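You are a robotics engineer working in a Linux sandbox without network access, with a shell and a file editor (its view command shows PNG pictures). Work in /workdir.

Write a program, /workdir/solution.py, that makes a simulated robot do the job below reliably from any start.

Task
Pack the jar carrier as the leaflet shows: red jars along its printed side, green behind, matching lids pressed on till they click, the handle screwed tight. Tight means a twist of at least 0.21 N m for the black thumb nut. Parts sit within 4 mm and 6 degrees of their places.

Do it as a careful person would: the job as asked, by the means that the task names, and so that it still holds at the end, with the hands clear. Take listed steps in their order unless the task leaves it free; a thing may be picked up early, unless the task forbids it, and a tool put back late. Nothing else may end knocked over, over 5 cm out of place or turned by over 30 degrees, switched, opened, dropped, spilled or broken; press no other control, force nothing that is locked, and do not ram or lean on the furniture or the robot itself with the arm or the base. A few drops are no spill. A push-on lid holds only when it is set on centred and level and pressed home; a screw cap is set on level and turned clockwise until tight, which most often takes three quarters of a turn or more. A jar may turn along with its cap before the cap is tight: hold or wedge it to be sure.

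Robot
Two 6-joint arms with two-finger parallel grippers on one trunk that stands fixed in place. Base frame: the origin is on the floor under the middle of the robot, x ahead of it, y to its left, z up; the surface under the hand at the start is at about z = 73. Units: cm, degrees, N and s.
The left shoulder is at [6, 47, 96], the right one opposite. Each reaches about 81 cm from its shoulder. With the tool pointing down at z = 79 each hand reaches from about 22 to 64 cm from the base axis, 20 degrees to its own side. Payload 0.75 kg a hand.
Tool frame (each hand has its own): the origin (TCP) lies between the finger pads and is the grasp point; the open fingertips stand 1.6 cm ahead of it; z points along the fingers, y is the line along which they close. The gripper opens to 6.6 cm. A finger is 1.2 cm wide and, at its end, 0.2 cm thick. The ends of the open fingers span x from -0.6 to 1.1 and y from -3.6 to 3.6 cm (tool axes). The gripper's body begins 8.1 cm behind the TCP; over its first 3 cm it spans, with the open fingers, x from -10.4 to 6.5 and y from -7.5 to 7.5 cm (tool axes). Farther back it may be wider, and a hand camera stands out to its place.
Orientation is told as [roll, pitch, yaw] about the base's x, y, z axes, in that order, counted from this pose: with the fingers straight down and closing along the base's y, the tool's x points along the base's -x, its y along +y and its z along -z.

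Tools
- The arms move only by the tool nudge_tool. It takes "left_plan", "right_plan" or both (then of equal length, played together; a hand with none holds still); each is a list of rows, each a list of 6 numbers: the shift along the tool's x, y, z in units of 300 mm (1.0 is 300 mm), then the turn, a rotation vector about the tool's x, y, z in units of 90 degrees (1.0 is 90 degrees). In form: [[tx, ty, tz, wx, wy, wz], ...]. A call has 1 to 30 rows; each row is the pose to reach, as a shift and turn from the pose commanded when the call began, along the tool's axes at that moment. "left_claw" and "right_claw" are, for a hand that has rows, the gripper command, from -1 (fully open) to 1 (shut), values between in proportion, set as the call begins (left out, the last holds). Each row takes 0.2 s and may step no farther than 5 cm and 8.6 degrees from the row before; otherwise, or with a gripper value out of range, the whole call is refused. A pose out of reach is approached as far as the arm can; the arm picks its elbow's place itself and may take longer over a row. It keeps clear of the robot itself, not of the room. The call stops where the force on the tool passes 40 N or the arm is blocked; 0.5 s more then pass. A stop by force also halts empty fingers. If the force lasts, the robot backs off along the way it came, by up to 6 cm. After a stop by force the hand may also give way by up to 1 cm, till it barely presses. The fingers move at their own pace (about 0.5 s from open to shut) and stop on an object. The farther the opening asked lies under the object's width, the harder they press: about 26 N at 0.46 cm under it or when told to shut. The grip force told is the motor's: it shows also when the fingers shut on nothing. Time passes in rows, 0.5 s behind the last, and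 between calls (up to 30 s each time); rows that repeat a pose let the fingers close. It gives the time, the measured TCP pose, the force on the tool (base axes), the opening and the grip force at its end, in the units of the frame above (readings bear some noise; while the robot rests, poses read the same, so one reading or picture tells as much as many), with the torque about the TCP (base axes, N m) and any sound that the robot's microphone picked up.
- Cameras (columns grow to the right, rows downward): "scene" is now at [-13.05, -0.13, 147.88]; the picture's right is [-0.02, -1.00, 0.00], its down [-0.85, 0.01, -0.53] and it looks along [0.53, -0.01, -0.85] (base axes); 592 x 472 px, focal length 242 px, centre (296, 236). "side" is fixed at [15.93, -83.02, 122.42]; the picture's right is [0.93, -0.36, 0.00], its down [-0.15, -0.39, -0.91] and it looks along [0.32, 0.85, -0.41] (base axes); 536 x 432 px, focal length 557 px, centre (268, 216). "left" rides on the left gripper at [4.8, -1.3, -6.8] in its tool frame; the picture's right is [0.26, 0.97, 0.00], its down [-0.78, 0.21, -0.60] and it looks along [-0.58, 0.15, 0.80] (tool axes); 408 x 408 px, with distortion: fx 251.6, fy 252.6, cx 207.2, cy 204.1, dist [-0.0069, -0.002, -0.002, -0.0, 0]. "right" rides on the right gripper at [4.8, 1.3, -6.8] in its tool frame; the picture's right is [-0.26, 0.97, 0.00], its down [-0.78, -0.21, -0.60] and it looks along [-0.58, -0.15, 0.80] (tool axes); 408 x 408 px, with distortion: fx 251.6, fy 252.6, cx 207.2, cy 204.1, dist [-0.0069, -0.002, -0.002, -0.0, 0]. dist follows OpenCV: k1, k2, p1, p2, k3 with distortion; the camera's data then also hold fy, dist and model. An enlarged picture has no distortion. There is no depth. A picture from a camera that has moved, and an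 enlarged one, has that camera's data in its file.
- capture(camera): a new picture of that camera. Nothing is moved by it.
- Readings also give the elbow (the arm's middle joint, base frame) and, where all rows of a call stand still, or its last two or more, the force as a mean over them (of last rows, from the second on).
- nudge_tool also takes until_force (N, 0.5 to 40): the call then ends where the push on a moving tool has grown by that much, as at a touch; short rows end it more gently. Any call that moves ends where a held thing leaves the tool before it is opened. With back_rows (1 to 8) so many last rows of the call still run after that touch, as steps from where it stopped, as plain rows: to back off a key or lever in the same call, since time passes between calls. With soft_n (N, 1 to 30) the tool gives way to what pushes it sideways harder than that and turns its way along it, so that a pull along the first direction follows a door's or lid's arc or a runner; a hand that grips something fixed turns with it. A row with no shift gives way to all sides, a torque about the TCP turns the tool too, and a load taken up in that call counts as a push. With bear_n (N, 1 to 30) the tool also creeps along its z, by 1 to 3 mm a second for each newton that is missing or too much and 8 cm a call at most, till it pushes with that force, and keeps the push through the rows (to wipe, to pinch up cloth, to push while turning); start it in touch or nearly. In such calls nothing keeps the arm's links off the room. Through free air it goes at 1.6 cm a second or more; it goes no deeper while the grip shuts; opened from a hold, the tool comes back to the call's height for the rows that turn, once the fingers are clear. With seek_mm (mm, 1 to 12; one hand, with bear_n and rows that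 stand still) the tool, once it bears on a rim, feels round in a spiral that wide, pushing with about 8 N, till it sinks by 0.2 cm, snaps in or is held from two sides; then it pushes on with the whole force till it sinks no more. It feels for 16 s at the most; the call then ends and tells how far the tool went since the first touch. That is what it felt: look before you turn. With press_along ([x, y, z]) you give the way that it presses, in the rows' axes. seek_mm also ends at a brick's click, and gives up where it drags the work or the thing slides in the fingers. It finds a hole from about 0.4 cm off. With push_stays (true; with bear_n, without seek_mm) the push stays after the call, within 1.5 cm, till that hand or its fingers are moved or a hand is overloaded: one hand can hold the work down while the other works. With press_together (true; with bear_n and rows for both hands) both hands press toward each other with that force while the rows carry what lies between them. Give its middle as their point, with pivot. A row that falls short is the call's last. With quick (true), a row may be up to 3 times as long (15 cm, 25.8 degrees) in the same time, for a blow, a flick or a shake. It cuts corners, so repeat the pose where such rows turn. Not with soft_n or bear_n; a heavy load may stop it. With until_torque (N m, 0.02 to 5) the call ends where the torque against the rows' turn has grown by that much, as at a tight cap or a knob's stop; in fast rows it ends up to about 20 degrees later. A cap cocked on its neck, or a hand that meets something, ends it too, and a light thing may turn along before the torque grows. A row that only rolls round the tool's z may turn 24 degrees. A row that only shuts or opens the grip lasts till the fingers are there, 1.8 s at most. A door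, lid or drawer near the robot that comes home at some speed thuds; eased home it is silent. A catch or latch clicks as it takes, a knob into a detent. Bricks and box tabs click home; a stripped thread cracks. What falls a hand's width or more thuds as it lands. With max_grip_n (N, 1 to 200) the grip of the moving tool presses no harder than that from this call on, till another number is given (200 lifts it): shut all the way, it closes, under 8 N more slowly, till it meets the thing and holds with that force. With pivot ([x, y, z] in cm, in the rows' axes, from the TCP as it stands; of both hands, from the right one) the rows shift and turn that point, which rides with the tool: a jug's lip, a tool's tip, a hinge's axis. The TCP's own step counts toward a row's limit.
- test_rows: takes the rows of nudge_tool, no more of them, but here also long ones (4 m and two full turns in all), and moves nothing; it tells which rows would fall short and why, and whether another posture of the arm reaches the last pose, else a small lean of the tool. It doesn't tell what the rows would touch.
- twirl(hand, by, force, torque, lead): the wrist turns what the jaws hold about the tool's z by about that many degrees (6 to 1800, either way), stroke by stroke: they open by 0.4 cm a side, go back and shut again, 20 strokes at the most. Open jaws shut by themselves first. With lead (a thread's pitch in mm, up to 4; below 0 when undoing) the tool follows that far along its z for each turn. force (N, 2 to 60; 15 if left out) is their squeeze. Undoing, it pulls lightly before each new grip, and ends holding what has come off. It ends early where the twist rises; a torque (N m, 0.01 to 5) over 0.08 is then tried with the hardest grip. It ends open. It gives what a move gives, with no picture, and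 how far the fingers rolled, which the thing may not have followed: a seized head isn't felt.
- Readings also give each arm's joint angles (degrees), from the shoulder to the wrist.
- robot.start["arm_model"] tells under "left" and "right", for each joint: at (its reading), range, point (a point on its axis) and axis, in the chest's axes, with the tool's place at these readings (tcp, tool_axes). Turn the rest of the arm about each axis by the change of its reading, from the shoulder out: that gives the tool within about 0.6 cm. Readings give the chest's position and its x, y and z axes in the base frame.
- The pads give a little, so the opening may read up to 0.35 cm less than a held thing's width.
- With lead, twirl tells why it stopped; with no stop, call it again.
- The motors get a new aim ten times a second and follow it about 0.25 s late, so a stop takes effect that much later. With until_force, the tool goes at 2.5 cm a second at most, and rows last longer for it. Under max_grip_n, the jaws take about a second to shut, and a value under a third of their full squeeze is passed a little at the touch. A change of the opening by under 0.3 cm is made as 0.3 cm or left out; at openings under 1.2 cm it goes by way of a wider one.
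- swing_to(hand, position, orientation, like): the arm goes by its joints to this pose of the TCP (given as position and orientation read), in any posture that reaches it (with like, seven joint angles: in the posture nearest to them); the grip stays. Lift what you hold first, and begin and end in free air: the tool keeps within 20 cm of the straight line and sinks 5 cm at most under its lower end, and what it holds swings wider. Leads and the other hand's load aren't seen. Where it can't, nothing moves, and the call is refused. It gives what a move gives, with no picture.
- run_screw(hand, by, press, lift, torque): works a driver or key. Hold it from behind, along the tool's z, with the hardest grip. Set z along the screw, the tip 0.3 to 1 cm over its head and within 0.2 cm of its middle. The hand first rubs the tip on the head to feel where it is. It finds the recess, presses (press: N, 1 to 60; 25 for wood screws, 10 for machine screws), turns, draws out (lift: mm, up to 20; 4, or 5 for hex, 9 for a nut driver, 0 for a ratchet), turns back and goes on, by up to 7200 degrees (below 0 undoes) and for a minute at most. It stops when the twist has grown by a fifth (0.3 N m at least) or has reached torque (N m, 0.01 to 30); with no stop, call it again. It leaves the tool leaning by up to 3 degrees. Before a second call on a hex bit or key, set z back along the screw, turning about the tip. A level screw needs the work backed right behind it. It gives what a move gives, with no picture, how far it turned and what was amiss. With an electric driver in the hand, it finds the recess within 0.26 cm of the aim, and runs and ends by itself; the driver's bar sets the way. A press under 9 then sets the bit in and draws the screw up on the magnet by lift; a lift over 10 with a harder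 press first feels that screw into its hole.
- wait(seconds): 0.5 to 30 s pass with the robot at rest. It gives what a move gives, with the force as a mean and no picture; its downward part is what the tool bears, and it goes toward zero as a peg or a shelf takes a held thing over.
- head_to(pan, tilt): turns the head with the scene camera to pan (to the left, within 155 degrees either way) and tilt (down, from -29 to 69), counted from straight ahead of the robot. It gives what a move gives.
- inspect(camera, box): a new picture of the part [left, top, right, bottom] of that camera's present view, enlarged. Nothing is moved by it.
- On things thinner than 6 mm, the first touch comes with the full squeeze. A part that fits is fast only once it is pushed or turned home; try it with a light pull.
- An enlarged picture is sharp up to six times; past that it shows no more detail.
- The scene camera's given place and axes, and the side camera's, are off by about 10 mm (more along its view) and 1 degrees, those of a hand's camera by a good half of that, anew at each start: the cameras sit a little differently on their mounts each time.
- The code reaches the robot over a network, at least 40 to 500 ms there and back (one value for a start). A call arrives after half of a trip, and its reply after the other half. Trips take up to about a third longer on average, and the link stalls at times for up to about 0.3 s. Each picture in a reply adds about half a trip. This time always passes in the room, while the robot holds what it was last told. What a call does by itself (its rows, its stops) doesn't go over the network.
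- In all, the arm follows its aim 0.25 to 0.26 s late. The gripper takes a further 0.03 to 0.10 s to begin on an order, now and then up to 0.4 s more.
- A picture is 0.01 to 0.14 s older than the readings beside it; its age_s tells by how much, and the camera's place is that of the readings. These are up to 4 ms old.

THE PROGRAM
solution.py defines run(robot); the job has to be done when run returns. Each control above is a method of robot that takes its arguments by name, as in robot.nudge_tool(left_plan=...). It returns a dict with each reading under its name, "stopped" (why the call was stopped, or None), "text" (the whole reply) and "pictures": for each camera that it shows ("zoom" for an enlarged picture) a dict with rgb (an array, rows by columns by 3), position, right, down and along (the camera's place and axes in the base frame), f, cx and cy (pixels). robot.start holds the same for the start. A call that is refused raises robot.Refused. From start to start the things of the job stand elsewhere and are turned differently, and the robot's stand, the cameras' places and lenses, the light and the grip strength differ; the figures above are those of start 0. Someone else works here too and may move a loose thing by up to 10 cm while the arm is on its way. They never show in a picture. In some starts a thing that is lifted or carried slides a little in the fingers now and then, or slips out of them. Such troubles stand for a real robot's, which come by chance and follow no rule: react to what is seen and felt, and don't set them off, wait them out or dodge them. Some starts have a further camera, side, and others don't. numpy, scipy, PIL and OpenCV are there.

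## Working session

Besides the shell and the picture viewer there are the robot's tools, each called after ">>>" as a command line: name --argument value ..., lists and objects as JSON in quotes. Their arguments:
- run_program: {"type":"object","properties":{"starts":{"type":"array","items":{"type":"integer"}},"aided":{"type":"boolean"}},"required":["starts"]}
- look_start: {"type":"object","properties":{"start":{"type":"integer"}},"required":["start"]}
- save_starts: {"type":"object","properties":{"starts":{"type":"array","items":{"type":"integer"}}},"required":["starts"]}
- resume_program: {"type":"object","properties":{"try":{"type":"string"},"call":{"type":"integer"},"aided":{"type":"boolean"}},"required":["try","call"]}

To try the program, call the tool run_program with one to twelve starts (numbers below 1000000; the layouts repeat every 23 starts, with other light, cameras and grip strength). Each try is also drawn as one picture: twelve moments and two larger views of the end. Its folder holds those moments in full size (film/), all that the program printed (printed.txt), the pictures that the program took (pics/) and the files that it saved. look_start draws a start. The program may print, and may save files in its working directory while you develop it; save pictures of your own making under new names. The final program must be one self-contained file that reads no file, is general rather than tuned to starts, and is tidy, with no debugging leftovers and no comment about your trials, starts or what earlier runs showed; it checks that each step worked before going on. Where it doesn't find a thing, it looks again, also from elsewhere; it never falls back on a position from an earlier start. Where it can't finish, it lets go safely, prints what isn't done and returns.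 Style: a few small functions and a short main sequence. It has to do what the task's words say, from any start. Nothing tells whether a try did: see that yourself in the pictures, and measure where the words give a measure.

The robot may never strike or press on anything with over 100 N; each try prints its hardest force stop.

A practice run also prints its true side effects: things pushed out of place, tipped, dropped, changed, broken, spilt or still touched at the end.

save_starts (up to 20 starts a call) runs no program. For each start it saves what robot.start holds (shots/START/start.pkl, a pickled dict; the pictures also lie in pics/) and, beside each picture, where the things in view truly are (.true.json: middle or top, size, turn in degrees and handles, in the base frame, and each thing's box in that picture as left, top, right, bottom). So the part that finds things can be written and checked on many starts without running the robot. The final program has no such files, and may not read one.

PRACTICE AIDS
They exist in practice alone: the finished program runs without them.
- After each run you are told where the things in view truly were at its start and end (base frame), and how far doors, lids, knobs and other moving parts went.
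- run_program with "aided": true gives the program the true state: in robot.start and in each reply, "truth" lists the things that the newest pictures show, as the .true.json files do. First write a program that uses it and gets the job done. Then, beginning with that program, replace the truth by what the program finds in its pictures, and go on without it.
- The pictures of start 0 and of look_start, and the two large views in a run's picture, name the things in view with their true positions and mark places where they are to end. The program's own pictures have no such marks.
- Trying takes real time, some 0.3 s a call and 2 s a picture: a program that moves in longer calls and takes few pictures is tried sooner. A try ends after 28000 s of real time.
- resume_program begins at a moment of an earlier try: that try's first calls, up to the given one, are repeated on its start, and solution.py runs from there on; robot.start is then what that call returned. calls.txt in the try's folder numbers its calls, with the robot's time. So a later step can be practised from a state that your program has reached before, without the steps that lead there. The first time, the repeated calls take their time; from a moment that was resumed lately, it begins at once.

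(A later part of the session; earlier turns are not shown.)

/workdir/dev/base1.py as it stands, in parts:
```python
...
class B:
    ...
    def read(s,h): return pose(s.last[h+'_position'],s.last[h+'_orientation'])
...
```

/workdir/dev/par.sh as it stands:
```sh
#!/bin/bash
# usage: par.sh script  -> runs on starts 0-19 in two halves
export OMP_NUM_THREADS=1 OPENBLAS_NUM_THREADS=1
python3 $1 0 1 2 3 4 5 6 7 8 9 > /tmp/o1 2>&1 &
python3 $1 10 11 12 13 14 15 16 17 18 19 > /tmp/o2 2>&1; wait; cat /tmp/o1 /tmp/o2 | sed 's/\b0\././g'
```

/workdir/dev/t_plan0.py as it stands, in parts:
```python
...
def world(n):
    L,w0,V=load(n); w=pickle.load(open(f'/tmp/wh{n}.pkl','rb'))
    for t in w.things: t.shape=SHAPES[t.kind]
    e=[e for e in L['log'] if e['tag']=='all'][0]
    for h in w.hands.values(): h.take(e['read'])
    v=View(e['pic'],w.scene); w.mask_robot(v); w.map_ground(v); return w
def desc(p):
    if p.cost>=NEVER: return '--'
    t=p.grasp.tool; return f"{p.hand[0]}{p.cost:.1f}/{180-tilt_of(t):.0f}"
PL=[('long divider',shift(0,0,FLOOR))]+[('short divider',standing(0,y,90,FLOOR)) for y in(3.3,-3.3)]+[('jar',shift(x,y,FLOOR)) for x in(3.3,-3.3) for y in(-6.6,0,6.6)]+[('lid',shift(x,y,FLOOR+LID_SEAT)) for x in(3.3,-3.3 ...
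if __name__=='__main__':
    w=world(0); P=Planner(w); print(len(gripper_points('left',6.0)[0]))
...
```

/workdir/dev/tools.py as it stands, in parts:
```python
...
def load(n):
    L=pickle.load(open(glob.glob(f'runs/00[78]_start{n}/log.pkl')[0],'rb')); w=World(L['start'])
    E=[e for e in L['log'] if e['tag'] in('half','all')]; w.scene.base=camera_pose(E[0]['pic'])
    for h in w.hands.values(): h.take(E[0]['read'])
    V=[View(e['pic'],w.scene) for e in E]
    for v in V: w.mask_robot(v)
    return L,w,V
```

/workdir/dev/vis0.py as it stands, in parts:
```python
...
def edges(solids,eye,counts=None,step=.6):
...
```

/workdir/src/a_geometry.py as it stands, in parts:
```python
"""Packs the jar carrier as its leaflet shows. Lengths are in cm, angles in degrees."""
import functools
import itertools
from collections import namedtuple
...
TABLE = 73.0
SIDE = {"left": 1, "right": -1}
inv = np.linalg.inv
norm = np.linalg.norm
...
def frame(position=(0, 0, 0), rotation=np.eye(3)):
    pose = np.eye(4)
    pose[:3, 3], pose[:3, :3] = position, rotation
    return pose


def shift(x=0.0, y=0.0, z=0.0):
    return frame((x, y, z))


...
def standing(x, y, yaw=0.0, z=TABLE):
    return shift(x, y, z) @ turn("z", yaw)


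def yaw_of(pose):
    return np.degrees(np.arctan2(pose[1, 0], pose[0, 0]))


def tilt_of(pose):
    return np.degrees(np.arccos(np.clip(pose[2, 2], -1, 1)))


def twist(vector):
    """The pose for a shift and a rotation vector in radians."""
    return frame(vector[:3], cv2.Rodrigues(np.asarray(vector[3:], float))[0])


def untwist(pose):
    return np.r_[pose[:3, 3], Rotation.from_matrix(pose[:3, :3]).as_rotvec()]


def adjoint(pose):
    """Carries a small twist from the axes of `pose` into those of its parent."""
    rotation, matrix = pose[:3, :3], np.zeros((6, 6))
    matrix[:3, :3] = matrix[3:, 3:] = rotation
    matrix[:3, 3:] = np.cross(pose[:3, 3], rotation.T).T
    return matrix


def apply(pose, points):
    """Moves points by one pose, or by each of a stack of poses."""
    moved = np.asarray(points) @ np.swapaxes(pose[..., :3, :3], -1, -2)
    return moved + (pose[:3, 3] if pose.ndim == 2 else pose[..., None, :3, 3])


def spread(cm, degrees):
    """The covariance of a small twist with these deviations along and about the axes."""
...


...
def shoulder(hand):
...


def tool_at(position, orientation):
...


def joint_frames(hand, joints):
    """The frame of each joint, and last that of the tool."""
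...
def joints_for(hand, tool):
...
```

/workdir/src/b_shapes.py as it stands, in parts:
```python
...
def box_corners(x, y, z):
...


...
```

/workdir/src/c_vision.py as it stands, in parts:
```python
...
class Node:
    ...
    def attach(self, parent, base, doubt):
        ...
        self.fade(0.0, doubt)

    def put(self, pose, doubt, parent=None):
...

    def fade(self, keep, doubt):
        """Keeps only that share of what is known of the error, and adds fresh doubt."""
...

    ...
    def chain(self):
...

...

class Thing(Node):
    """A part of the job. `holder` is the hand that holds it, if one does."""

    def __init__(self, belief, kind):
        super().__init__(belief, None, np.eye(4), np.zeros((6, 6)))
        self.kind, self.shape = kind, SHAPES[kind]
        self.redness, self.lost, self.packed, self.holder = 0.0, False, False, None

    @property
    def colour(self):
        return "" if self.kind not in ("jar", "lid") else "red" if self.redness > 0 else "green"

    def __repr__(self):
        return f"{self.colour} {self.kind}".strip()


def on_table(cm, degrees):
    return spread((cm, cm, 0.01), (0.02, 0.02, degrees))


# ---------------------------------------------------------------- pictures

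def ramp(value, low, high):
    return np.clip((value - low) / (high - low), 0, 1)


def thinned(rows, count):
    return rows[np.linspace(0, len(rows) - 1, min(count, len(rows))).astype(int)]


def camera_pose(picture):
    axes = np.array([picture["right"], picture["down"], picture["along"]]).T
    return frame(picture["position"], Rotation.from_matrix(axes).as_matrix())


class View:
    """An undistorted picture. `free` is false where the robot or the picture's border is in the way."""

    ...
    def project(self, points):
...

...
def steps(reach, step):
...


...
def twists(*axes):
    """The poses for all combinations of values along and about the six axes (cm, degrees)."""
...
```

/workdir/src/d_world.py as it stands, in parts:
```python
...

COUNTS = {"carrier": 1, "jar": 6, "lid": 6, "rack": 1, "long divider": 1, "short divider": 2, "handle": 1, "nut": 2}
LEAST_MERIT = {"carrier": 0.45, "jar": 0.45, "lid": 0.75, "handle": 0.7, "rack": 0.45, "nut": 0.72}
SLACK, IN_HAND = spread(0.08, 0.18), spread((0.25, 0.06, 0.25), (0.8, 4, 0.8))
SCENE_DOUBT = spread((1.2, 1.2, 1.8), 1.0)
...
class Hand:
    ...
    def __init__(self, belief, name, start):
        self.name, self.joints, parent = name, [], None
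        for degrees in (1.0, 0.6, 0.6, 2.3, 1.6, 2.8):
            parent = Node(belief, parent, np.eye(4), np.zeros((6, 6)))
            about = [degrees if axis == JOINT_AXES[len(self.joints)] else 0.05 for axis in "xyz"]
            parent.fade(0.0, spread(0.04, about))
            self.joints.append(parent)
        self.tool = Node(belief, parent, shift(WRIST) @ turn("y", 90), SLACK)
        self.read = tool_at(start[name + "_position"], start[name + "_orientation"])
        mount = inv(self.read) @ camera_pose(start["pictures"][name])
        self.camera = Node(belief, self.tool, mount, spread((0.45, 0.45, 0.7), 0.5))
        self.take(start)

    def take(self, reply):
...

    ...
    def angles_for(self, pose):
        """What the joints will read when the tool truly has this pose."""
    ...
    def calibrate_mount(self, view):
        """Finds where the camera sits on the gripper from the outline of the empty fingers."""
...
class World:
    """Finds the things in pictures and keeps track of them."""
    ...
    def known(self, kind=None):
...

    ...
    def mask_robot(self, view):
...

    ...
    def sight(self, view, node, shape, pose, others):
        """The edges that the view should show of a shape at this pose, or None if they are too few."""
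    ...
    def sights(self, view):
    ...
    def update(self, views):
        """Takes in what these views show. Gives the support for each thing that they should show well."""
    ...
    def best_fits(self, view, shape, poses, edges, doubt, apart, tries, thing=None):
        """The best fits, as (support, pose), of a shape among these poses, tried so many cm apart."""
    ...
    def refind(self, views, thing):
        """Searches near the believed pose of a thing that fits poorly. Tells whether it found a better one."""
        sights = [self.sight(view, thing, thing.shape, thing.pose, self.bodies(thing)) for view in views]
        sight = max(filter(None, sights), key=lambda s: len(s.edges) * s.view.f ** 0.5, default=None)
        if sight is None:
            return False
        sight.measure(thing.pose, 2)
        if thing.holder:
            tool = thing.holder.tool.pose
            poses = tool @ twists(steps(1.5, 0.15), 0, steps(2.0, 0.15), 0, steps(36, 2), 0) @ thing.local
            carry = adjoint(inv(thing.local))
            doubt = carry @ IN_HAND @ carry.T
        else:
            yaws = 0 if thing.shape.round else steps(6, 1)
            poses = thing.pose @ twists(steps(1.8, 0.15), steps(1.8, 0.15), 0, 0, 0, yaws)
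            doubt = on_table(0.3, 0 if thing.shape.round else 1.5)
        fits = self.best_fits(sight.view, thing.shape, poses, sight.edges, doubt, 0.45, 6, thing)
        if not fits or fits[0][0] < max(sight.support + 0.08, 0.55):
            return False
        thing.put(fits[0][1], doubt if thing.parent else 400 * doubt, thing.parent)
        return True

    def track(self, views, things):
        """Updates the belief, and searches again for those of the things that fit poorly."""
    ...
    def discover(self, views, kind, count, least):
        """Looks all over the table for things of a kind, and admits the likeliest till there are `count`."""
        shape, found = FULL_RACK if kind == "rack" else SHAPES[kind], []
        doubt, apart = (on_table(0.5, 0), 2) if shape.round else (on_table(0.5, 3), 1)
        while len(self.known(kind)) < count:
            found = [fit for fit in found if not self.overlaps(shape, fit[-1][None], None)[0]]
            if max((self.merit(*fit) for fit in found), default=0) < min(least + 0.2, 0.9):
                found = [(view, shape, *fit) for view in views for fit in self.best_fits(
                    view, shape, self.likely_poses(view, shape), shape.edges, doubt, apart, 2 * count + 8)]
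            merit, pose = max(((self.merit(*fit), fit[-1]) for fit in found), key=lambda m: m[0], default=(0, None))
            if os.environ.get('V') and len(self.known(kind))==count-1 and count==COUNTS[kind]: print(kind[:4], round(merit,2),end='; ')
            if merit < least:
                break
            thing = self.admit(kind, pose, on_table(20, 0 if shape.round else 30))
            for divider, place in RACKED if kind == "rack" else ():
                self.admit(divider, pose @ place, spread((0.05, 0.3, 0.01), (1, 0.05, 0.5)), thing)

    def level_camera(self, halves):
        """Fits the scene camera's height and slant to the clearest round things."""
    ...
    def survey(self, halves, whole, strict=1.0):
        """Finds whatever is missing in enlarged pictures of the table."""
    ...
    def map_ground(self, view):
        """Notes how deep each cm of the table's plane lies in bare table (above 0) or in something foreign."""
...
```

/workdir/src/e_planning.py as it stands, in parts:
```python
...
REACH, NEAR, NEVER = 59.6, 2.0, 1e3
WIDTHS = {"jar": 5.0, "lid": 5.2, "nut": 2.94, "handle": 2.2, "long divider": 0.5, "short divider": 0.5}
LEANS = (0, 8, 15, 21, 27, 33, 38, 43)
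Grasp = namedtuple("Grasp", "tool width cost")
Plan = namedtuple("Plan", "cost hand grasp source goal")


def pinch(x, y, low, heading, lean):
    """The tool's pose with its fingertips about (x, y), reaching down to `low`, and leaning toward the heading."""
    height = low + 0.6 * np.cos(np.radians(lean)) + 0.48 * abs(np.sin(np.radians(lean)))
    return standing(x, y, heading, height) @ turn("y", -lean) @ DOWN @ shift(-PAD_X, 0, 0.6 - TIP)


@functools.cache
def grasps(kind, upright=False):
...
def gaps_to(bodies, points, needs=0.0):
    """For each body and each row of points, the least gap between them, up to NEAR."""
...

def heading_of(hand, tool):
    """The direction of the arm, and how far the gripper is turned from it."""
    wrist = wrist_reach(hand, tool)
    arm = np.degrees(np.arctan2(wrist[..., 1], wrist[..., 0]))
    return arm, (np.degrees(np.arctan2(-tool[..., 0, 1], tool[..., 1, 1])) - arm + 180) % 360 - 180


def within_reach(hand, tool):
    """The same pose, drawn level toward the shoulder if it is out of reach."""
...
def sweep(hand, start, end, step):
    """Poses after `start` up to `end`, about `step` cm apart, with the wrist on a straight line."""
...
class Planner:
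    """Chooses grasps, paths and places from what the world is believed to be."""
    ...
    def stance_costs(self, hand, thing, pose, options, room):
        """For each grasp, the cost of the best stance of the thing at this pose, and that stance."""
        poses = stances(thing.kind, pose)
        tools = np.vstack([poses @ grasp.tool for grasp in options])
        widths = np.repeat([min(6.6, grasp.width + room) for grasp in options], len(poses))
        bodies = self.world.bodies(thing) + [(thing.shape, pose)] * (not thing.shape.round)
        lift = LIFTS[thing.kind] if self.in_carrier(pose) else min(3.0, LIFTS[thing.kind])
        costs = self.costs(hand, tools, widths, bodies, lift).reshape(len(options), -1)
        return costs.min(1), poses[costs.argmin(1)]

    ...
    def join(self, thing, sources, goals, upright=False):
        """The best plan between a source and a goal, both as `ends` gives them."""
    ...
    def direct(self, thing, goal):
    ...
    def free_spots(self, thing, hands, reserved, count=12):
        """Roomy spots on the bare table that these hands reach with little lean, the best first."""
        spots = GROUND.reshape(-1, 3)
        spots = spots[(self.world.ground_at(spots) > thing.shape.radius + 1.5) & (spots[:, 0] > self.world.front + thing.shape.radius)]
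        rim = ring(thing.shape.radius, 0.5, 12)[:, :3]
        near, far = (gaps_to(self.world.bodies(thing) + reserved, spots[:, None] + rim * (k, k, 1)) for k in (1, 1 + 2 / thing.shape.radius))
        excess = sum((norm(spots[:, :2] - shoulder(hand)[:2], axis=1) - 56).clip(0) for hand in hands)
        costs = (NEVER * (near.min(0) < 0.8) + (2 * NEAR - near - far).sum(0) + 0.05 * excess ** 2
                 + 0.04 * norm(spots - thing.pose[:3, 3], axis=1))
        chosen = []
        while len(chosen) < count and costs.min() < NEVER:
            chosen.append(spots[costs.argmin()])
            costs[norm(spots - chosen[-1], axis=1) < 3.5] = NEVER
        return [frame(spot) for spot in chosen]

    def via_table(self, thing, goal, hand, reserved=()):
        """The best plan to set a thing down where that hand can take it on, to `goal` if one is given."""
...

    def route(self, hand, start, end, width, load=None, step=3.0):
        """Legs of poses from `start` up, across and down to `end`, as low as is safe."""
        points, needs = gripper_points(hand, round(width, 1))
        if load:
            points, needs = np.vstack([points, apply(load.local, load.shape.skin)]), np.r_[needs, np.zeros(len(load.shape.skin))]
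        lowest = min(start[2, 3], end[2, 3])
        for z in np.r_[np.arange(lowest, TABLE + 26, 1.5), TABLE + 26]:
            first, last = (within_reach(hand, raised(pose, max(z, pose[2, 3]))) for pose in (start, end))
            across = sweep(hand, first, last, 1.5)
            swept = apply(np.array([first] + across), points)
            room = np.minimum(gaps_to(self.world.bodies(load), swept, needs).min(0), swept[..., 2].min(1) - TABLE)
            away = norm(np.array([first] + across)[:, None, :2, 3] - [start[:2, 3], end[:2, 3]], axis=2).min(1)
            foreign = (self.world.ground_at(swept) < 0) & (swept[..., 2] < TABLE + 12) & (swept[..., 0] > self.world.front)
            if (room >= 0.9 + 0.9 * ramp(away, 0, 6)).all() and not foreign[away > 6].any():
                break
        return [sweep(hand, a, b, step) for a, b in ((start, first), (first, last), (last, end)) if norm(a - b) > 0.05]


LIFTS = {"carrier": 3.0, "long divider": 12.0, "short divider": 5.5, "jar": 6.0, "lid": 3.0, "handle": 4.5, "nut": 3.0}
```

```bash
cd /workdir; python3 - <<'E'
s=open('/workdir/src/e_planning.py').read()
i=s.index('LIFTS = {'); lifts=s[i:]; s=s[:i].rstrip()+'\n'
s=s.replace('LEANS = (',lifts+'''LEAN_GAINS = {"long divider": 4.7, "short divider": 6.0, "jar": 9.0, "lid": 8.0, "handle": 6.0, "nut": 0.0}
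LEANS = (''')
s=s.replace('''Plan = namedtuple("Plan", "cost hand grasp source goal")
''','''Plan = namedtuple("Plan", "cost hand grasp source goal")
Step = namedtuple("Step", "kind colour place hand")
STEPS = ([Step("long divider", "", shift(0, 0, FLOOR), "right")]
         + [Step("short divider", "", standing(0, y, 90, FLOOR), "right") for y in (CELL_X, -CELL_X)]
         + [Step(kind, colour, shift(x, y * SIDE[hand], z), hand)
            for kind, z, hand in (("jar", FLOOR, "left"), ("lid", FLOOR + LID_SEAT, "right"))
            for colour, x in (("green", CELL_X), ("red", -CELL_X)) for y in (-CELL_Y, 0, CELL_Y)]
         + [Step("handle", "", shift(0, 0, POST_TOP), "left")]
         + [Step("nut", "", shift(0, STUD_Y * side, HANDLE_TOP), hand) for hand, side in SIDE.items()])
''')
s=s.replace('''        bodies = self.world.bodies(thing) + [(thing.shape, pose)] * (not thing.shape.round)
''','''        with supposing(thing, pose):
            bodies = self.world.bodies(thing if thing.shape.round else None)
''')
s=s.replace('''def heading_of(''','''@contextlib.contextmanager
def supposing(thing, pose, gone=()):
    """For a while, the thing is believed to have this pose and the others to be gone."""
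    base = thing.base
    thing.base = thing.local @ inv(thing.pose) @ pose @ inv(thing.local) @ base
    for other in gone:
        other.lost = True
    try:
        yield
    finally:
        thing.base = base
        for other in gone:
            other.lost = False


def heading_of(''')
s=s.replace('''    def route(''','''    def strain(self, poses, steps):
        """Roughly how hard these steps are to reach, for each pose of the carrier."""
        total = 0.0
        for step in steps:
            places, height = apply(poses, step.place[None, :3, 3])[:, 0], step.place[2, 3] + LIFTS[step.kind] + 22
            free = np.sqrt(REACH ** 2 - (TABLE + height - shoulder("left")[2]) ** 2) + LEAN_GAINS[step.kind]
            spare = {hand: free - norm(places[:, :2] - shoulder(hand)[:2], axis=1) for hand in SIDE}
            total += np.min([ramp(-spare[hand], -4, 0) ** 2 + 8 * ramp(-spare[hand], -0.5, 0.5) + (-spare[hand]).clip(0)
                             + 2.0 * (hand != step.hand) for hand in SIDE], 0)
        return total

    def slide(self, poses):
        """The carrier's poses on its way to each of these."""
        start, shares = self.world.carrier.pose, np.linspace(0.15, 1, 8)
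        return np.array([[start @ twist(share * untwist(inv(start) @ pose)) for share in shares] for pose in poses])

    def work_poses(self, steps):
        """Poses for the carrier as (cost, pose, things in the way), the best first."""
        carrier = self.world.carrier
        poses = twists(np.arange(43, 56), np.arange(-12, 13), TABLE, 0, 0, yaw_of(carrier.pose) + steps_of_yaw)
        poses = poses[np.argsort(self.strain(poses, steps))[:700]]
        rim = carrier.shape.solids[0].edges[:, :3]
        rim = rim[rim[:, 2] > FLOOR - 0.01][::3]
        loose = [thing for thing in self.world.known() if carrier not in thing.chain()]
        gaps = gaps_to([(t.shape, t.pose) for t in loose], apply(self.slide(poses), rim).reshape(len(poses), -1, 3))
        gaps += (1.0 - gaps_to([(t.shape, t.pose) for t in loose], apply(carrier.pose, rim)[None])).clip(0, 0.6)
        prices = np.array([[{"nut": 1.0, "lid": 2.0, "jar": 3.0}.get(thing.kind, NEVER)] for thing in loose])
        moves = np.array([untwist(inv(carrier.pose) @ pose) for pose in poses])
        costs = (self.strain(poses, steps) + np.where(gaps < 0.9, prices, 0.5 * (NEAR - gaps.clip(None, NEAR))).sum(0)
                 + 0.1 * norm(moves[:, :3], axis=1) + 6 * np.abs(moves[:, 5])
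                 + NEVER * (apply(poses, rim)[..., 0].min(1) < self.world.front + 1))
        while costs.min() < NEVER:
            best = costs.argmin()
            yield costs[best], poses[best], [thing for thing, gap in zip(loose, gaps[:, best]) if gap < 0.9]
            costs[norm(moves[:, [0, 1, 5]] * (1, 1, 12) - moves[best, [0, 1, 5]] * (1, 1, 12), axis=1) < 1.8] = NEVER

    def route('''.replace("steps_of_yaw","np.arange(-16, 17, 4)"))
open('/workdir/src/e_planning.py','w').write(s)
s=open('/workdir/src/a_geometry.py').read()
s=s.replace("import functools\n","import contextlib\nimport functools\n")
open('/workdir/src/a_geometry.py','w').write(s)
E
cat > src/f_arm.py <<'E'

# ---------------------------------------------------------------- moving an arm

SAG = np.array([0.0, -1.3, -0.65, 0.0, 0.0, 0.0])
FRICTION = np.array([0.27, 0.5, 0.3, 0.06, 0.03, 0.2])
PARKS = {hand: ([30, 38 * side, 100], [0, -40, -62 * side]) for hand, side in SIDE.items()}


class Trouble(Exception):
    """Something did not go as planned."""


class Arm:
    """Brings the tool to true poses, leading each joint's command by its sag and friction."""

    def __init__(self, robot, hand):
        self.robot, self.hand, self.name = robot, hand, hand.name
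        self.sag, self.drag, self.command = SAG.copy(), np.zeros(6), hand.read
        self.parked, self.load, self.reply = False, None, robot.start

    @property
    def pose(self):
        return self.hand.tool.pose

    def reading(self, name):
        return self.reply[f"{self.name}_{name}"]

    def call(self, tool, **arguments):
        self.reply = getattr(self.robot, tool)(**arguments)
        self.hand.take(self.reply)
        return self.reply

    def swing_to_park(self):
        position, orientation = PARKS[self.name]
        self.call("swing_to", hand=self.name, position=position, orientation=orientation)
        self.command, self.sag, self.drag, self.parked = tool_at(position, orientation), SAG.copy(), np.zeros(6), True

    def commands_for(self, poses):
        commands, turned = [], self.hand.angles
        for angles in map(self.hand.angles_for, poses):
            moving = np.abs(angles - turned) > 0.04
            self.drag, turned = np.where(moving, np.sign(angles - turned), self.drag), np.where(moving, angles, turned)
            command = joint_frames(self.name, angles + self.sag + FRICTION * self.drag)[-1]
            last = commands[-1] if commands else self.command
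            change = untwist(inv(last) @ command)
            count = int(max(norm(change[:3]) / 4.8, np.degrees(norm(change[3:])) / 8.2)) + 1
            commands += [last @ twist(change * (k + 1) / count) for k in range(count)]
        return commands

    def send(self, commands, opening=None, **options):
        """Plays the commands, in as many calls as it takes. Tells why it stopped, if it did."""
        if opening is not None:
            options[self.name + "_claw"] = float(np.clip(1 - opening / 3.3, -1, 1))
        for first in range(0, len(commands), 30):
            chunk = commands[first:first + 30]
            rows = [(untwist(inv(self.command) @ command) / np.repeat((30, np.pi / 2), 3)).tolist() for command in chunk]
            self.call("nudge_tool", **{self.name + "_plan": rows}, **options)
            self.command, self.parked = chunk[-1], False
            if self.reply["stopped"] or "bear_n" in options:
                self.lose_command()
            if self.reply["stopped"]:
                break
        return self.reply["stopped"]

    def lose_command(self):
        """After a call that moved the command by itself, it is taken to be where the joints would rest."""
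        self.drag = np.zeros(6)
        self.command = joint_frames(self.name, self.hand.angles + self.sag)[-1]

    def move(self, *legs, opening=None, **options):
        """Goes along legs of poses, with a short halt after each."""
        stopped = self.send(self.commands_for([pose for leg in legs for pose in leg + leg[-1:]]), opening, **options)
        if stopped:
            raise Trouble(stopped)

    def learn_sag(self):
        self.sag = joints_for(self.name, self.command) - self.hand.angles - FRICTION * self.drag

    def error(self, pose, lever=3.0):
        change = untwist(inv(pose) @ self.pose)
        return np.hypot(norm(change[:3]), lever * norm(change[3:]))

    def settle(self, pose, tolerance=0.06, lever=3.0):
        """Corrects the tool's pose in free air."""
        for _ in range(5):
            self.learn_sag()
            if self.error(pose, lever) < tolerance:
                break
            self.move(sweep(self.name, self.pose, pose, 0.7))

    def straight(self, pose, step=0.6, **options):
        self.move(sweep(self.name, self.pose, pose, step), **options)

    def grip(self, opening):
        self.send([self.command] * 3, opening)
E
cat > src/g_job.py <<'E'

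# ---------------------------------------------------------------- the job

HALVES, WHOLE = ((30, 76, -4, 44), (30, 76, -44, 4)), (30, 76, -44, 44)
ENTRIES = {"long divider": POST_TOP - FLOOR, "short divider": WALL_TOP - FLOOR, "jar": WALL_TOP - FLOOR,
           "lid": 1.2, "handle": STUD_TOP - POST_TOP, "nut": STUD_TOP - HANDLE_TOP}


class Packer:
    def __init__(self, robot):
        self.robot, self.world = robot, World(robot.start)
        self.planner = Planner(self.world)
        self.arms = {name: Arm(robot, hand) for name, hand in self.world.hands.items()}
        self.done = []

    # ---- looking

    def scene_view(self, area):
        corners = box_corners(area[:2], area[2:], (TABLE, TABLE + 9))
        pixels = self.overview.project(corners).clip(0, self.overview.free.shape[::-1])
        box = [int(value) for value in (*pixels.min(0), *pixels.max(0))]
        view = View(self.robot.inspect(camera="scene", box=box)["pictures"]["zoom"], self.world.scene)
        self.world.mask_robot(view)
        return view

    def hand_view(self, arm):
        view = arm.hand.view(self.robot.capture(camera=arm.name)["pictures"][arm.name])
        self.world.mask_robot(view)
        return view

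    def first_look(self):
        self.robot.head_to(pan=0, tilt=48)
        for arm in self.arms.values():
            arm.swing_to_park()
        picture = self.robot.capture(camera="scene")["pictures"]["scene"]
        self.world.scene.put(camera_pose(picture), SCENE_DOUBT)
        self.overview = View(picture, self.world.scene)
        halves, whole = [self.scene_view(area) for area in HALVES], self.scene_view(WHOLE)
        self.world.level_camera(halves)
        self.world.survey(halves, whole)
        for arm in self.arms.values():
            view = arm.hand.view(self.robot.capture(camera=arm.name)["pictures"][arm.name])
            arm.hand.calibrate_mount(view)
            self.world.mask_robot(view)
            self.world.track([view], [])
        self.world.map_ground(whole)

    def look(self, arm, things, scene=False):
        """Fits the belief to the hand's picture, and to one from the head if asked. Gives the supports."""
        for thing in things:
            thing.loosen()
        support = {}
        if scene:
            x, y = arm.pose[:2, 3]
            support = self.world.track([self.scene_view((x - 14, x + 14, y - 17, y + 17))], things)
        for thing, value in self.world.track([self.hand_view(arm)], things).items():
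            support[thing] = max(value, support.get(thing, 0))
        return support

    # ---- moving things

    def travel(self, arm, pose, opening=None):
        other = next(other for other in self.arms.values() if other is not arm)
        self.park(other)
        self.go(arm, pose, opening)

    def go(self, arm, pose, opening=None):
        width = max(arm.hand.width, opening or 0)
        arm.move(*self.planner.route(arm.name, arm.pose, pose, width, arm.load, 2.5 if arm.load else 4.0), opening=opening)

    def park(self, arm):
        if not arm.parked:
            self.go(arm, tool_at(*PARKS[arm.name]))
            arm.parked = True

    def approach(self, arm, thing, plan):
        """Brings the open fingers round a thing."""
        grasp = inv(thing.pose) @ plan.source @ plan.grasp.tool
        above = shift(0, 0, (WALL_TOP if thing.kind == "carrier" else thing.shape.height) - grasp[2, 3] + TIP + 1.8)
        self.travel(arm, within_reach(arm.name, above @ thing.pose @ grasp), min(6.6, plan.grasp.width + 1.4))
        if self.look(arm, [thing], scene=True).get(thing, 0) < 0.5:
            raise Trouble(f"the {thing} is not where it was")
        arm.settle(within_reach(arm.name, above @ thing.pose @ grasp), 0.12)
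        arm.straight(shift(0, 0, 0.5) @ thing.pose @ grasp)
        self.look(arm, [thing])
        arm.learn_sag()
        arm.straight(thing.pose @ grasp)
        arm.settle(thing.pose @ grasp, 0.1)
        return grasp

    def pick(self, arm, thing, plan):
        grasp = self.approach(arm, thing, plan)
        x, _, z, _, pitch, _ = untwist(inv(arm.pose) @ thing.pose @ grasp)
        arm.grip(0)
        if abs(arm.hand.width + 0.15 - plan.grasp.width) > 0.5:
            raise Trouble(f"the fingers did not close on the {thing}")
        thing.hold(arm.hand, twist((x, 0, z, 0, pitch, 0)) @ inv(grasp))
        arm.load = thing

    def release(self, arm, parent):
        thing, arm.load = arm.load, None
        thing.set_down(parent)
        arm.grip(min(6.6, arm.hand.width + 1.0))
        rise = thing.pose[2, 3] + thing.shape.height + TIP + 1.5 - arm.pose[2, 3]
        arm.straight(within_reach(arm.name, shift(0, 0, min(rise, 5.5)) @ arm.pose), 0.8)
        return self.look(arm, [thing], scene=True).get(thing, 0)

    def tool_for(self, arm, goal, height=0.0):
        """The tool's pose that puts the load so high over the goal."""
        return within_reach(arm.name, shift(0, 0, height) @ goal @ inv(arm.load.local))

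    def line_up(self, arm, base, place, height, scene):
        """Holds the load over its place, as exactly as the pictures tell."""
        thing = arm.load
        for _ in range(3):
            support = self.look(arm, [thing, base] if base else [thing], scene)
            tool = self.tool_for(arm, base.pose @ place if base else place, height)
            error, scene = arm.error(tool, thing.shape.radius), False
            arm.settle(tool, 0.05, thing.shape.radius)
            if error < 0.25:
                break

    def put_on_table(self, arm, goal):
        self.travel(arm, self.tool_for(arm, goal, 2.0))
        self.line_up(arm, None, goal, 2.0, False)
        arm.straight(self.tool_for(arm, goal, -0.1), 0.4)
        self.release(arm, None)

    def insert(self, arm, base, place):
        thing = arm.load
        height = ENTRIES[thing.kind]
        self.travel(arm, self.tool_for(arm, base.pose @ place, height + 2.0))
        self.line_up(arm, base, place, height + 2.0, True)
        arm.straight(self.tool_for(arm, base.pose @ place, height + 0.5), 0.4)
        self.line_up(arm, base, place, height + 0.5, False)
        if thing.kind == "long divider":
            arm.straight(self.tool_for(arm, base.pose @ place, 4.6), 0.5)
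            self.line_up(arm, base, place, 4.6, True)
        self.seat(arm, base, place)
        self.release(arm, base)

    def seat(self, arm, base, place):
        arm.straight(self.tool_for(arm, base.pose @ place, -0.1), 0.4)

    def set_aside(self, thing, goal, hand, reserved=()):
        plan = self.planner.via_table(thing, goal, hand, reserved)
        if plan.cost >= NEVER:
            raise Trouble(f"no room for the {thing}")
        self.pick(self.arms[plan.hand], thing, plan)
        self.put_on_table(self.arms[plan.hand], plan.goal)

    def loose(self, step):
        return [t for t in self.world.known(step.kind) if t.colour == step.colour and not t.packed]

    def draw_carrier(self, steps):
        """Slides the carrier to where these steps can be reached, after clearing its way."""
        carrier, planner = self.world.carrier, self.planner
        now = planner.strain(carrier.pose[None], steps)[0]
        for cost, pose, blockers in itertools.islice(planner.work_poses(steps), 12):
            if cost > now - 2:
                return False
            with supposing(carrier, carrier.pose, blockers):
                plan = planner.direct(carrier, pose)
            with supposing(carrier, pose, blockers):
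                ready = steps[0].kind not in dict(RACKED) or any(
                    planner.direct(thing, pose @ steps[0].place).cost < NEVER for thing in self.loose(steps[0]))
            if plan.cost < NEVER and ready:
                break
        else:
            return False
        reserved = [(carrier.shape, way) for way in planner.slide([pose])[0]]
        for thing in blockers:
            usual = {"jar": "left", "lid": "right"}.get(thing.kind) or self.nut_hand(thing)
            self.set_aside(thing, None, usual, reserved)
        plan = planner.direct(carrier, pose)
        arm = self.arms[plan.hand]
        grasp = self.approach(arm, carrier, plan)
        arm.grip(0)
        way = sweep(arm.name, arm.pose, pose @ inv(carrier.pose) @ arm.pose, 0.5)
        grasp = inv(carrier.pose) @ arm.pose
        arm.move(way)
        moved = arm.pose @ inv(grasp)
        carrier.put(standing(*moved[:2, 3], yaw_of(moved)), on_table(0.5, 2))
        arm.grip(plan.grasp.width + 1.4)
        arm.straight(within_reach(arm.name, shift(0, 0, 4) @ arm.pose))
        self.look(arm, [carrier], scene=True)
        return True

    def nut_hand(self, nut):
        other = next((thing for thing in self.world.known("nut") if thing is not nut), nut)
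        return "left" if nut.pose[1, 3] > other.pose[1, 3] else "right"

    def pack(self, step):
        carrier = self.world.carrier
        goal = carrier.pose @ step.place
        for _ in range(3):
            plan, thing = min(((self.planner.direct(thing, goal), thing) for thing in self.loose(step)),
                              key=lambda pair: pair[0].cost)
            if plan.cost < 16:
                break
            thing = min(self.loose(step), key=lambda thing: norm(thing.pose[:3, 3] - shoulder(step.hand)))
            self.set_aside(thing, goal, step.hand)
        arm = self.arms[plan.hand]
        self.pick(arm, thing, plan)
        base = carrier
        if step.kind == "lid":
            base = min(self.world.known("jar"), key=lambda jar: norm(jar.pose[:3, 3] - goal[:3, 3]))
            place = shift(0, 0, LID_SEAT) @ frame(rotation=(inv(base.pose) @ plan.goal)[:3, :3])
        else:
            place = inv(carrier.pose) @ plan.goal
        self.insert(arm, base, place)
        thing.packed = True


def run(robot):
    packer = Packer(robot)
    packer.first_look()
    for number, step in enumerate(STEPS):
        if number in (0, 3):
            packer.draw_carrier(STEPS[number:])
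        packer.pack(step)
E
python3 - <<'E'
s=open('/workdir/src/c_vision.py').read()
s=s.replace('''    def __repr__(self):
        return f"{self.colour} {self.kind}".strip()
''','''    def __repr__(self):
        return f"{self.colour} {self.kind}".strip()

    def play(self):
        """How the thing may shift unseen, in the fingers or on what it stands on."""
        if self.holder:
            carry = adjoint(inv(self.local))
            return carry @ IN_HAND @ carry.T
        return on_table(0.25, 0 if self.shape.round else 1.2)

    def loosen(self):
        self.fade(1.0, self.play() / 9)

    def hold(self, hand, local):
        self.holder, self.base = hand, local
        self.attach(hand.tool, local, np.zeros((6, 6)))
        self.fade(0.0, self.play() / 4)

    def set_down(self, parent):
        """Takes the thing to be standing level where it is let go."""
        pose, self.holder = self.pose, None
        self.put(standing(*pose[:2, 3], yaw_of(pose), pose[2, 3] if parent else TABLE), self.play(), parent)
        if parent:
            self.fade(1.0, spread((0, 0, 0.15), (1, 1, 0)))
''')
s=s.replace('''class Thing(Node):''','''IN_HAND = spread((0.25, 0.06, 0.25), (0.8, 4, 0.8))


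class Thing(Node):''')
open('/workdir/src/c_vision.py','w').write(s)
s=open('/workdir/src/d_world.py').read()
s=s.replace("SLACK, IN_HAND = spread(0.08, 0.18), spread((0.25, 0.06, 0.25), (0.8, 4, 0.8))","SLACK = spread(0.08, 0.18)")
s=s.replace('''            carry = adjoint(inv(thing.local))
            doubt = carry @ IN_HAND @ carry.T
''','').replace('''            doubt = on_table(0.3, 0 if thing.shape.round else 1.5)
        fits = self.best_fits(sight.view, thing.shape, poses, sight.edges, doubt,''','''        fits = self.best_fits(sight.view, thing.shape, poses, sight.edges, thing.play(),''').replace("doubt if thing.parent else 400 * doubt, thing.parent","thing.play() * (1 if thing.parent else 25), thing.parent")
s=s.replace('''            if os.environ.get('V') and len(self.known(kind))==count-1 and count==COUNTS[kind]: print(kind[:4], round(merit,2),end='; ')\n''','')
open('/workdir/src/d_world.py','w').write(s)
E
cat > dev/t_plan.py <<'E'
# plays the sequence with perfect execution
_a=sys.argv if 'sys' in dir() else None
src=open('dev/t_plan0.py').read(); exec(src[:src.index("if __name__")])
class FArm:
    def __init__(s,n): s.name=n; s.load=None
class Fake(Packer):
    def __init__(s,w): s.world=w; s.planner=Planner(w); s.arms={n:FArm(n) for n in SIDE}; s.out=[]
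    def pick(s,arm,thing,plan): arm.load=thing; s.plan=plan
    def put_on_table(s,arm,goal): arm.load.put(goal,on_table(0,0)); s.out.append(f"[{arm.load.kind}>{goal[0,3]:.0f},{goal[1,3]:.0f} {desc(s.plan)}]")
    def insert(s,arm,base,place): arm.load.put(base.pose@place,on_table(0,0),base); s.out.append(desc(s.plan).replace('.','')[0]+f"{s.plan.cost:.0f}")
    def pull(s,pose):
        plan=s.planner.direct(s.world.carrier,pose); c=s.world.carrier; s.out.append(f"<C {c.pose[0,3]:.0f},{c.pose[1,3]:.0f},{yaw_of(c.pose):.0f}>{pose[0,3]:.0f},{pose[1,3]:.0f},{yaw_of(pose):.0f} {desc(plan)}>"); c.put(pose,on_table(0,0))
for n in map(int,sys.argv[1:]):
    f=Fake(world(n)); t0=time.time()
    try:
        for number,step in enumerate(STEPS):
            if number in (0,3): f.draw_carrier(STEPS[number:])
            f.pack(step)
    except Trouble as e: f.out.append('FAIL '+str(e))
    print(n,*f.out,round(time.time()-t0),'s',flush=True)
E
python3 - <<'E'
s=open('/workdir/src/g_job.py').read()
s=s.replace('''        plan = planner.direct(carrier, pose)
        arm = self.arms[plan.hand]
        grasp = self.approach(arm, carrier, plan)
''','''        self.pull(pose)
        return True

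    def pull(self, pose):
        carrier = self.world.carrier
        plan = self.planner.direct(carrier, pose)
        arm = self.arms[plan.hand]
        self.approach(arm, carrier, plan)
''').replace('''        self.look(arm, [carrier], scene=True)
        return True
''','''        self.look(arm, [carrier], scene=True)
''')
open('/workdir/src/g_job.py','w').write(s)
E
dev/par.sh dev/t_plan.py
```

```text
0 [lid>60,-29 r0.9/0] [nut>36,27 l1.3/8] [nut>36,-37 r0.3/0] <C 54,-1,-0>43,-1,-0 r3.1/0> r4 r5 r5 l6 l4 l6 l4 l4 l6 r3 r2 r5 r2 r1 r2 l6 l1 r1 16 s
1 [nut>34,20 l0.3/8] [nut>33,-8 r0.0/0] <C 57,3,-1>43,0,15 l3.5/8> r5 r5 r4 l6 l4 l7 l4 l4 l6 r3 r2 r10 r2 r1 r3 l6 l1 r3 14 s
2 [jar>37,26 l0.2/0] [nut>34,6 l0.3/8] [nut>34,-17 r0.1/0] <C 55,0,-6>43,-1,-6 r3.3/8> r4 r6 r5 l6 l5 l7 l4 l4 l6 r3 r2 r6 r2 r1 r2 l6 l5 r1 17 s
3 [jar>53,20 l0.3/0] [nut>48,-23 r0.5/0] [nut>33,21 l3.0/0] <C 57,-6,-3>43,-4,-3 r3.3/8> r4 r6 r6 l7 l5 [jar>66,18 l10.2/38] l7 l6 l6 l6 r3 r2 r5 r2 r1 r2 l7 l1 r1 18 s
4 [jar>38,26 l0.5/0] <C 49,-0,6>43,0,18 l3.0/0> r5 r5 r5 l6 l4 l6 l5 l4 l9 r3 r4 r9 r2 r1 r2 l6 l1 [nut>53,-22 r2.7/21] r1 15 s
5 [lid>70,-56 r2.7/21] [nut>42,-31 r4.5/27] [nut>40,35 l0.4/0] <C 59,8,-0>47,4,-4 l3.1/0> r7 FAIL no room for the short divider 5 s
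6 [jar>42,17 l0.1/0] [nut>37,-18 r0.0/0] [nut>36,29 l1.3/0] <C 53,-1,-6>43,-1,-2 r2.9/0> r4 r6 r5 l6 l4 l6 l4 l4 l5 r3 r4 r10 r2 r1 r2 l6 l1 r2 17 s
7 [nut>35,-32 r0.0/0] [nut>35,27 l1.4/8] <C 57,-3,1>43,-1,-3 r3.3/8> r5 r5 r5 l6 l4 l6 l4 l4 l5 r3 r2 r4 r2 r1 r2 l6 l1 r1 16 s
8 [nut>47,19 l2.0/0] [nut>37,-20 r0.3/0] <C 53,-5,-2>43,-3,-2 r2.5/0> r4 r5 r5 l6 l5 [jar>37,17 l11.4/43] l6 l4 l5 l6 r3 r2 r3 r1 r1 r2 l7 l1 r2 17 s
9 [nut>59,-29 r0.6/0] <C 51,5,0>43,2,4 l2.4/0> r5 r6 r5 l6 l4 l7 l4 l4 l5 r4 r2 [lid>59,-29 r7.8/38] r4 r2 r2 r4 l6 l1 r1 14 s
10 [jar>42,17 l0.0/0] <C 54,-2,-2>43,-1,-2 r3.1/15> r4 r5 r5 l6 l4 l6 l4 l4 l5 r3 r2 r7 r2 r1 r2 l6 l1 [nut>54,-20 r2.2/21] r1 17 s
11 [jar>36,36 l0.0/0] [lid>64,-56 r1.6/8] <C 57,9,-2>43,8,-6 l2.7/0> r8 l7 r6 <C 43,8,-6>43,4,2 l2.3/0> l6 l4 l7 l4 l4 l5 r5 r3 [lid>58,-17 r6.5/33] r4 r3 r2 r2 l5 l1 r1 15 s
12 [nut>35,-32 r0.6/8] [nut>36,18 l0.5/0] <C 52,4,3>43,1,3 l2.5/0> r5 r5 r4 l6 l4 l7 l4 l4 l5 r4 r3 r11 r2 r2 r2 l6 l1 r1 14 s
13 [jar>44,34 l0.0/0] <C 52,11,-0>43,8,-8 l2.4/0> r8 l6 r6 <C 43,8,-8>43,5,-8 l2.4/0> l6 l5 l7 l4 l4 l6 r5 r5 [lid>36,-27 r9.3/43] r4 r4 r3 r2 l6 l1 [nut>35,-19 l9.4/43] r1 18 s
14 [nut>34,8 r0.6/15] [nut>34,-22 r0.0/0] <C 58,-1,-5>43,-1,-5 r3.5/21> r4 r5 r5 l6 l4 l6 l4 l5 l6 r3 r2 r8 r2 r1 r2 l6 l4 r1 14 s
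15 l9 l4 l5 [jar>35,36 l0.0/0] [nut>36,-20 r1.6/27] [nut>34,19 l0.0/0] <C 56,8,1>43,12,-15 l3.0/8> l5 l4 l6 l4 l4 l5 FAIL no room for the green lid 16 s
16 [nut>37,26 l2.7/8] [nut>48,-34 r1.0/0] <C 51,-1,9>43,0,17 r4.4/0> r5 r6 r5 l6 l4 l6 l5 l5 l10 r3 r2 r9 r2 r1 r2 l6 l1 r1 15 s
17 [nut>39,-19 r1.7/8] [nut>59,25 l1.7/0] <C 53,-2,4>43,-1,0 r3.2/0> r4 r6 r5 l6 l5 [jar>50,24 l9.4/33] l6 l4 l5 l6 r3 r2 r8 r2 r1 r2 l6 l1 r2 18 s
18 [nut>38,16 l1.1/0] [nut>37,-18 r0.1/0] <C 57,0,4>43,-1,-0 l3.6/21> r4 r5 r4 l6 l4 l7 l4 l4 l5 r3 r3 r7 r2 r1 r2 l6 l2 r1 15 s
19 [jar>38,14 l1.1/0] [nut>38,27 l1.4/8] [nut>48,-22 r0.0/0] <C 53,-1,4>43,-1,-0 r3.2/8> r5 r6 r5 l6 l4 l7 l4 l6 l6 r3 r2 r9 r2 r1 r2 l6 l1 r1 18 s
```

```bash
cd /workdir; cat > dev/z_debug.py <<'E'

# ================= debug hooks (dev only)
import os, pickle, time, traceback
np.set_printoptions(suppress=True, linewidth=200, precision=2)
DBG = dict(n=0, calls=0, truth=None, t=0.0, pics=True, packer=None)
LOGF = open("log.txt", "w")
def dbg(*a):
    print(f"{DBG['calls']:4d} {DBG['t']:6.1f}", *a, file=LOGF, flush=True)
class Spy:
    def __init__(s, robot): s.r = robot; s.start = robot.start; s.Refused = robot.Refused
    def __getattr__(s, name):
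        def call(**k):
            r = getattr(s.r, name)(**k); DBG["calls"] += 1
            if "truth" in r: DBG["truth"] = r["truth"]
            if "time" in r: DBG["t"] = r["time"]
            if name not in ("capture", "inspect"):
                extra = [l for l in r["text"].split("\n") if l.strip() and not l.startswith(("left_", "right_", "time", "chest", "head pan", "truth", "left joints", "right joints"))]
                if extra: dbg("   TEXT", name, " | ".join(extra)[:600])
            return r
        return call
def overlay(view, w, scale=2):
    im = cv2.resize(view.rgb, None, fx=scale, fy=scale, interpolation=cv2.INTER_CUBIC)
    for s in w.sights(view):
        for p in view.project(apply(s.node.pose, s.edges[:, :3])):
            cv2.circle(im, tuple(np.round(((p + .5) * scale - .5) * 16).astype(int).tolist()), 12, (255, 0, 255) if s.node.holder else (0, 255, 255), -1, cv2.LINE_AA, 4)
    return im
def fmt(pose):
    v = untwist(pose); return f"[{v[0]:.2f} {v[1]:.2f} {v[2]:.2f} | {np.degrees(v[3]):.1f} {np.degrees(v[4]):.1f} {np.degrees(v[5]):.1f}]"
def wrap(cls, name, after=None, before=None):
    if not hasattr(cls, name): return
    old = getattr(cls, name)
    def new(self, *a, **k):
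        st = before(self, *a, **k) if before else None
        r = old(self, *a, **k)
        if after: after(self, r, st, *a, **k)
        return r
    setattr(cls, name, new)
def _track_b(w, views, things): return [(t, t.pose, inv(views[0].camera.pose) @ t.pose) for t in things], views[0].camera.pose
def _track_a(w, r, st, views, things):
    DBG["n"] += 1; v = views[0]; cam = "scene" if v.camera is w.scene else [h.name for h in w.hands.values() if h.camera is v.camera][0]
    s = "; ".join(f"{t} {r.get(t, -1):.2f} d{v.camera.pose[:3, :3] @ ((inv(v.camera.pose) @ t.pose)[:3, 3] - rel[:3, 3])}" + (f" tilt {tilt_of(t.pose):.1f}" if t.holder else "") for t, p, rel in st[0][:3])
    low = [f"{t}:{x:.2f}" for t, x in r.items() if x < 0.5]
    dbg(f"  look#{DBG['n']} {cam} mean {np.mean(list(r.values()) or [0]):.2f} n{len(r)}", s, "LOW" if low else "", *low)
    if DBG["pics"]:
        cv2.imwrite(f"o{DBG['n']:03d}_{cam}.jpg", overlay(v, w)[..., ::-1], [1, 85])
        pickle.dump(dict(cam=v.camera.pose, f=v.f, centre=v.centre, things=[(t.kind, t.pose, bool(t.holder)) for t in w.known()], call=DBG["calls"], tools={n: (h.tool.pose, h.width) for n, h in w.hands.items()}), open(f"o{DBG['n']:03d}_{cam}.pkl", "wb"))
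wrap(World, "track", _track_a, _track_b)
def _move_a(arm, r, st, *legs, **k):
    tgt = legs[-1][-1]
    dbg(f" move {arm.name[0]} {[len(l) for l in legs]} to {tgt[:3, 3]} lean {180 - tilt_of(tgt):.0f} err {arm.pose[:3, 3] - tgt[:3, 3]} {np.degrees(norm(untwist(inv(tgt) @ arm.pose)[3:])):.1f} dq {arm.hand.angles - arm.hand.angles_for(tgt)} drag {arm.drag.astype(int)} F {arm.reading('contact_force')} w {arm.hand.width}")
wrap(Arm, "move", _move_a)
wrap(Arm, "grip", lambda arm, r, st, *a, **k: dbg(f" grip {arm.name[0]} {a} w {arm.hand.width} f {arm.reading('grasp_force')} F {arm.reading('contact_force')}"))
wrap(Packer, "pick", None, lambda p, arm, thing, plan: dbg(f"PICK {thing} {arm.name} at {thing.pose[:2, 3]} cost {plan.cost:.1f} lean {180 - tilt_of(plan.grasp.tool):.0f} tcp {plan.grasp.tool[:3, 3]}"))
for _n in ("pull", "put_on_table", "insert", "seat", "release", "set_aside", "recover", "find_things", "tighten", "press_lid"):
    wrap(Packer, _n, None, lambda p, *a, _n=_n, **k: dbg(_n.upper(), *[x[:3, 3] if isinstance(x, np.ndarray) else x for x in a if isinstance(x, (np.ndarray, Thing))]))
def truth_report(p):
    T = DBG["truth"]
    if not T: return
    c = [t for t in T if t["name"] == "jar carrier"]
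    if not c: return
    C = standing(*c[0]["centre"][:2], c[0]["yaw"] + 90); dbg("   TRUE carrier", c[0]["centre"], c[0]["yaw"] + 90, "believed", p.world.carrier.pose[:2, 3], round(yaw_of(p.world.carrier.pose), 1))
    for t in T:
        q = apply(inv(C), np.array(t["centre"]))
        if t is not c[0] and abs(q[0]) < 8 and abs(q[1]) < 12: dbg("   TRUE", t["name"], q, "yaw", t["yaw"] - c[0]["yaw"], "tilt", t["tilt"], t["foot_top_z"])
def _pack_b(p, step):
    k = [i for i, s in enumerate(STEPS) if s is step][0]; dbg(f"STEP {k} {step.colour} {step.kind}")
    state = dict(world=p.world, overview=p.overview, arms={n: {k: v for k, v in vars(a).items() if k != "robot"} for n, a in p.arms.items()}, calls=DBG["calls"], other={k: v for k, v in vars(p).items() if k not in ("robot", "world", "planner", "arms", "overview")})
    class P(pickle.Pickler):
        def persistent_id(s, o):
            if isinstance(o, type) and o.__name__ in globals() and globals()[o.__name__] is o and o.__module__ == World.__module__: return ("cls", o.__name__)
            if isinstance(o, Shape): return ("shape", [k for k, v in SHAPES.items() if v is o][0])
    P(open(f"state{k}.pkl", "wb")).dump(state)
wrap(Packer, "pack", lambda p, r, st, step: truth_report(p), _pack_b)
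def load_state(p, path):
    class U(pickle.Unpickler):
        def persistent_load(s, i): return globals()[i[1]] if i[0] == "cls" else SHAPES[i[1]]
    st = U(open(path, "rb")).load(); p.world = st["world"]; p.overview = st["overview"]; p.planner = Planner(p.world); DBG["calls"] = st["calls"]; vars(p).update(st["other"])
    for n, a in p.arms.items(): vars(a).update(st["arms"][n])
_run = run
def run(robot):
    t0 = time.time()
    try:
        if RESUME:
            p = Packer.__new__(Packer); p.robot = Spy(robot); p.arms = {n: Arm.__new__(Arm) for n in SIDE}
            for a in p.arms.values(): a.robot = p.robot
            load_state(p, RESUME[0]); resumed(p, RESUME[1])
        else:
            _run(Spy(robot))
    except Exception:
        dbg(traceback.format_exc()); print(traceback.format_exc()[-500:])
    print("calls", DBG["calls"], "sim", DBG["t"], "real", round(time.time() - t0))
def resumed(p, k):
    for number, step in enumerate(STEPS):
        if k <= number < STOP: p.pack(step)
E
cat > dev/build.sh <<'E'
#!/bin/bash
# build.sh [final] | build.sh [RESUME-path step [stop [extra file]]]
cd /workdir
if [ "$1" = final ]; then cat src/[a-y]_*.py > solution.py; else
 { cat src/[a-y]_*.py; if [ -n "$1" ] && [ "$1" != - ]; then echo "RESUME=('/workdir/runs/$1/state$2.pkl',$2)"; else echo "RESUME=None"; fi; echo "STOP=${3:-99}"; cat dev/z_debug.py; [ -n "$4" ] && cat $4; } > solution.py; fi
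python3 -m py_compile solution.py && wc -l solution.py
E
chmod +x dev/build.sh; sed -i 's/spots = spots\[(self.world.ground_at(spots)/spots = spots[np.abs(spots[:, 1]) < 40]\n        spots = spots[(self.world.ground_at(spots)/' src/e_planning.py; dev/build.sh
```

```text
1595 solution.py
```

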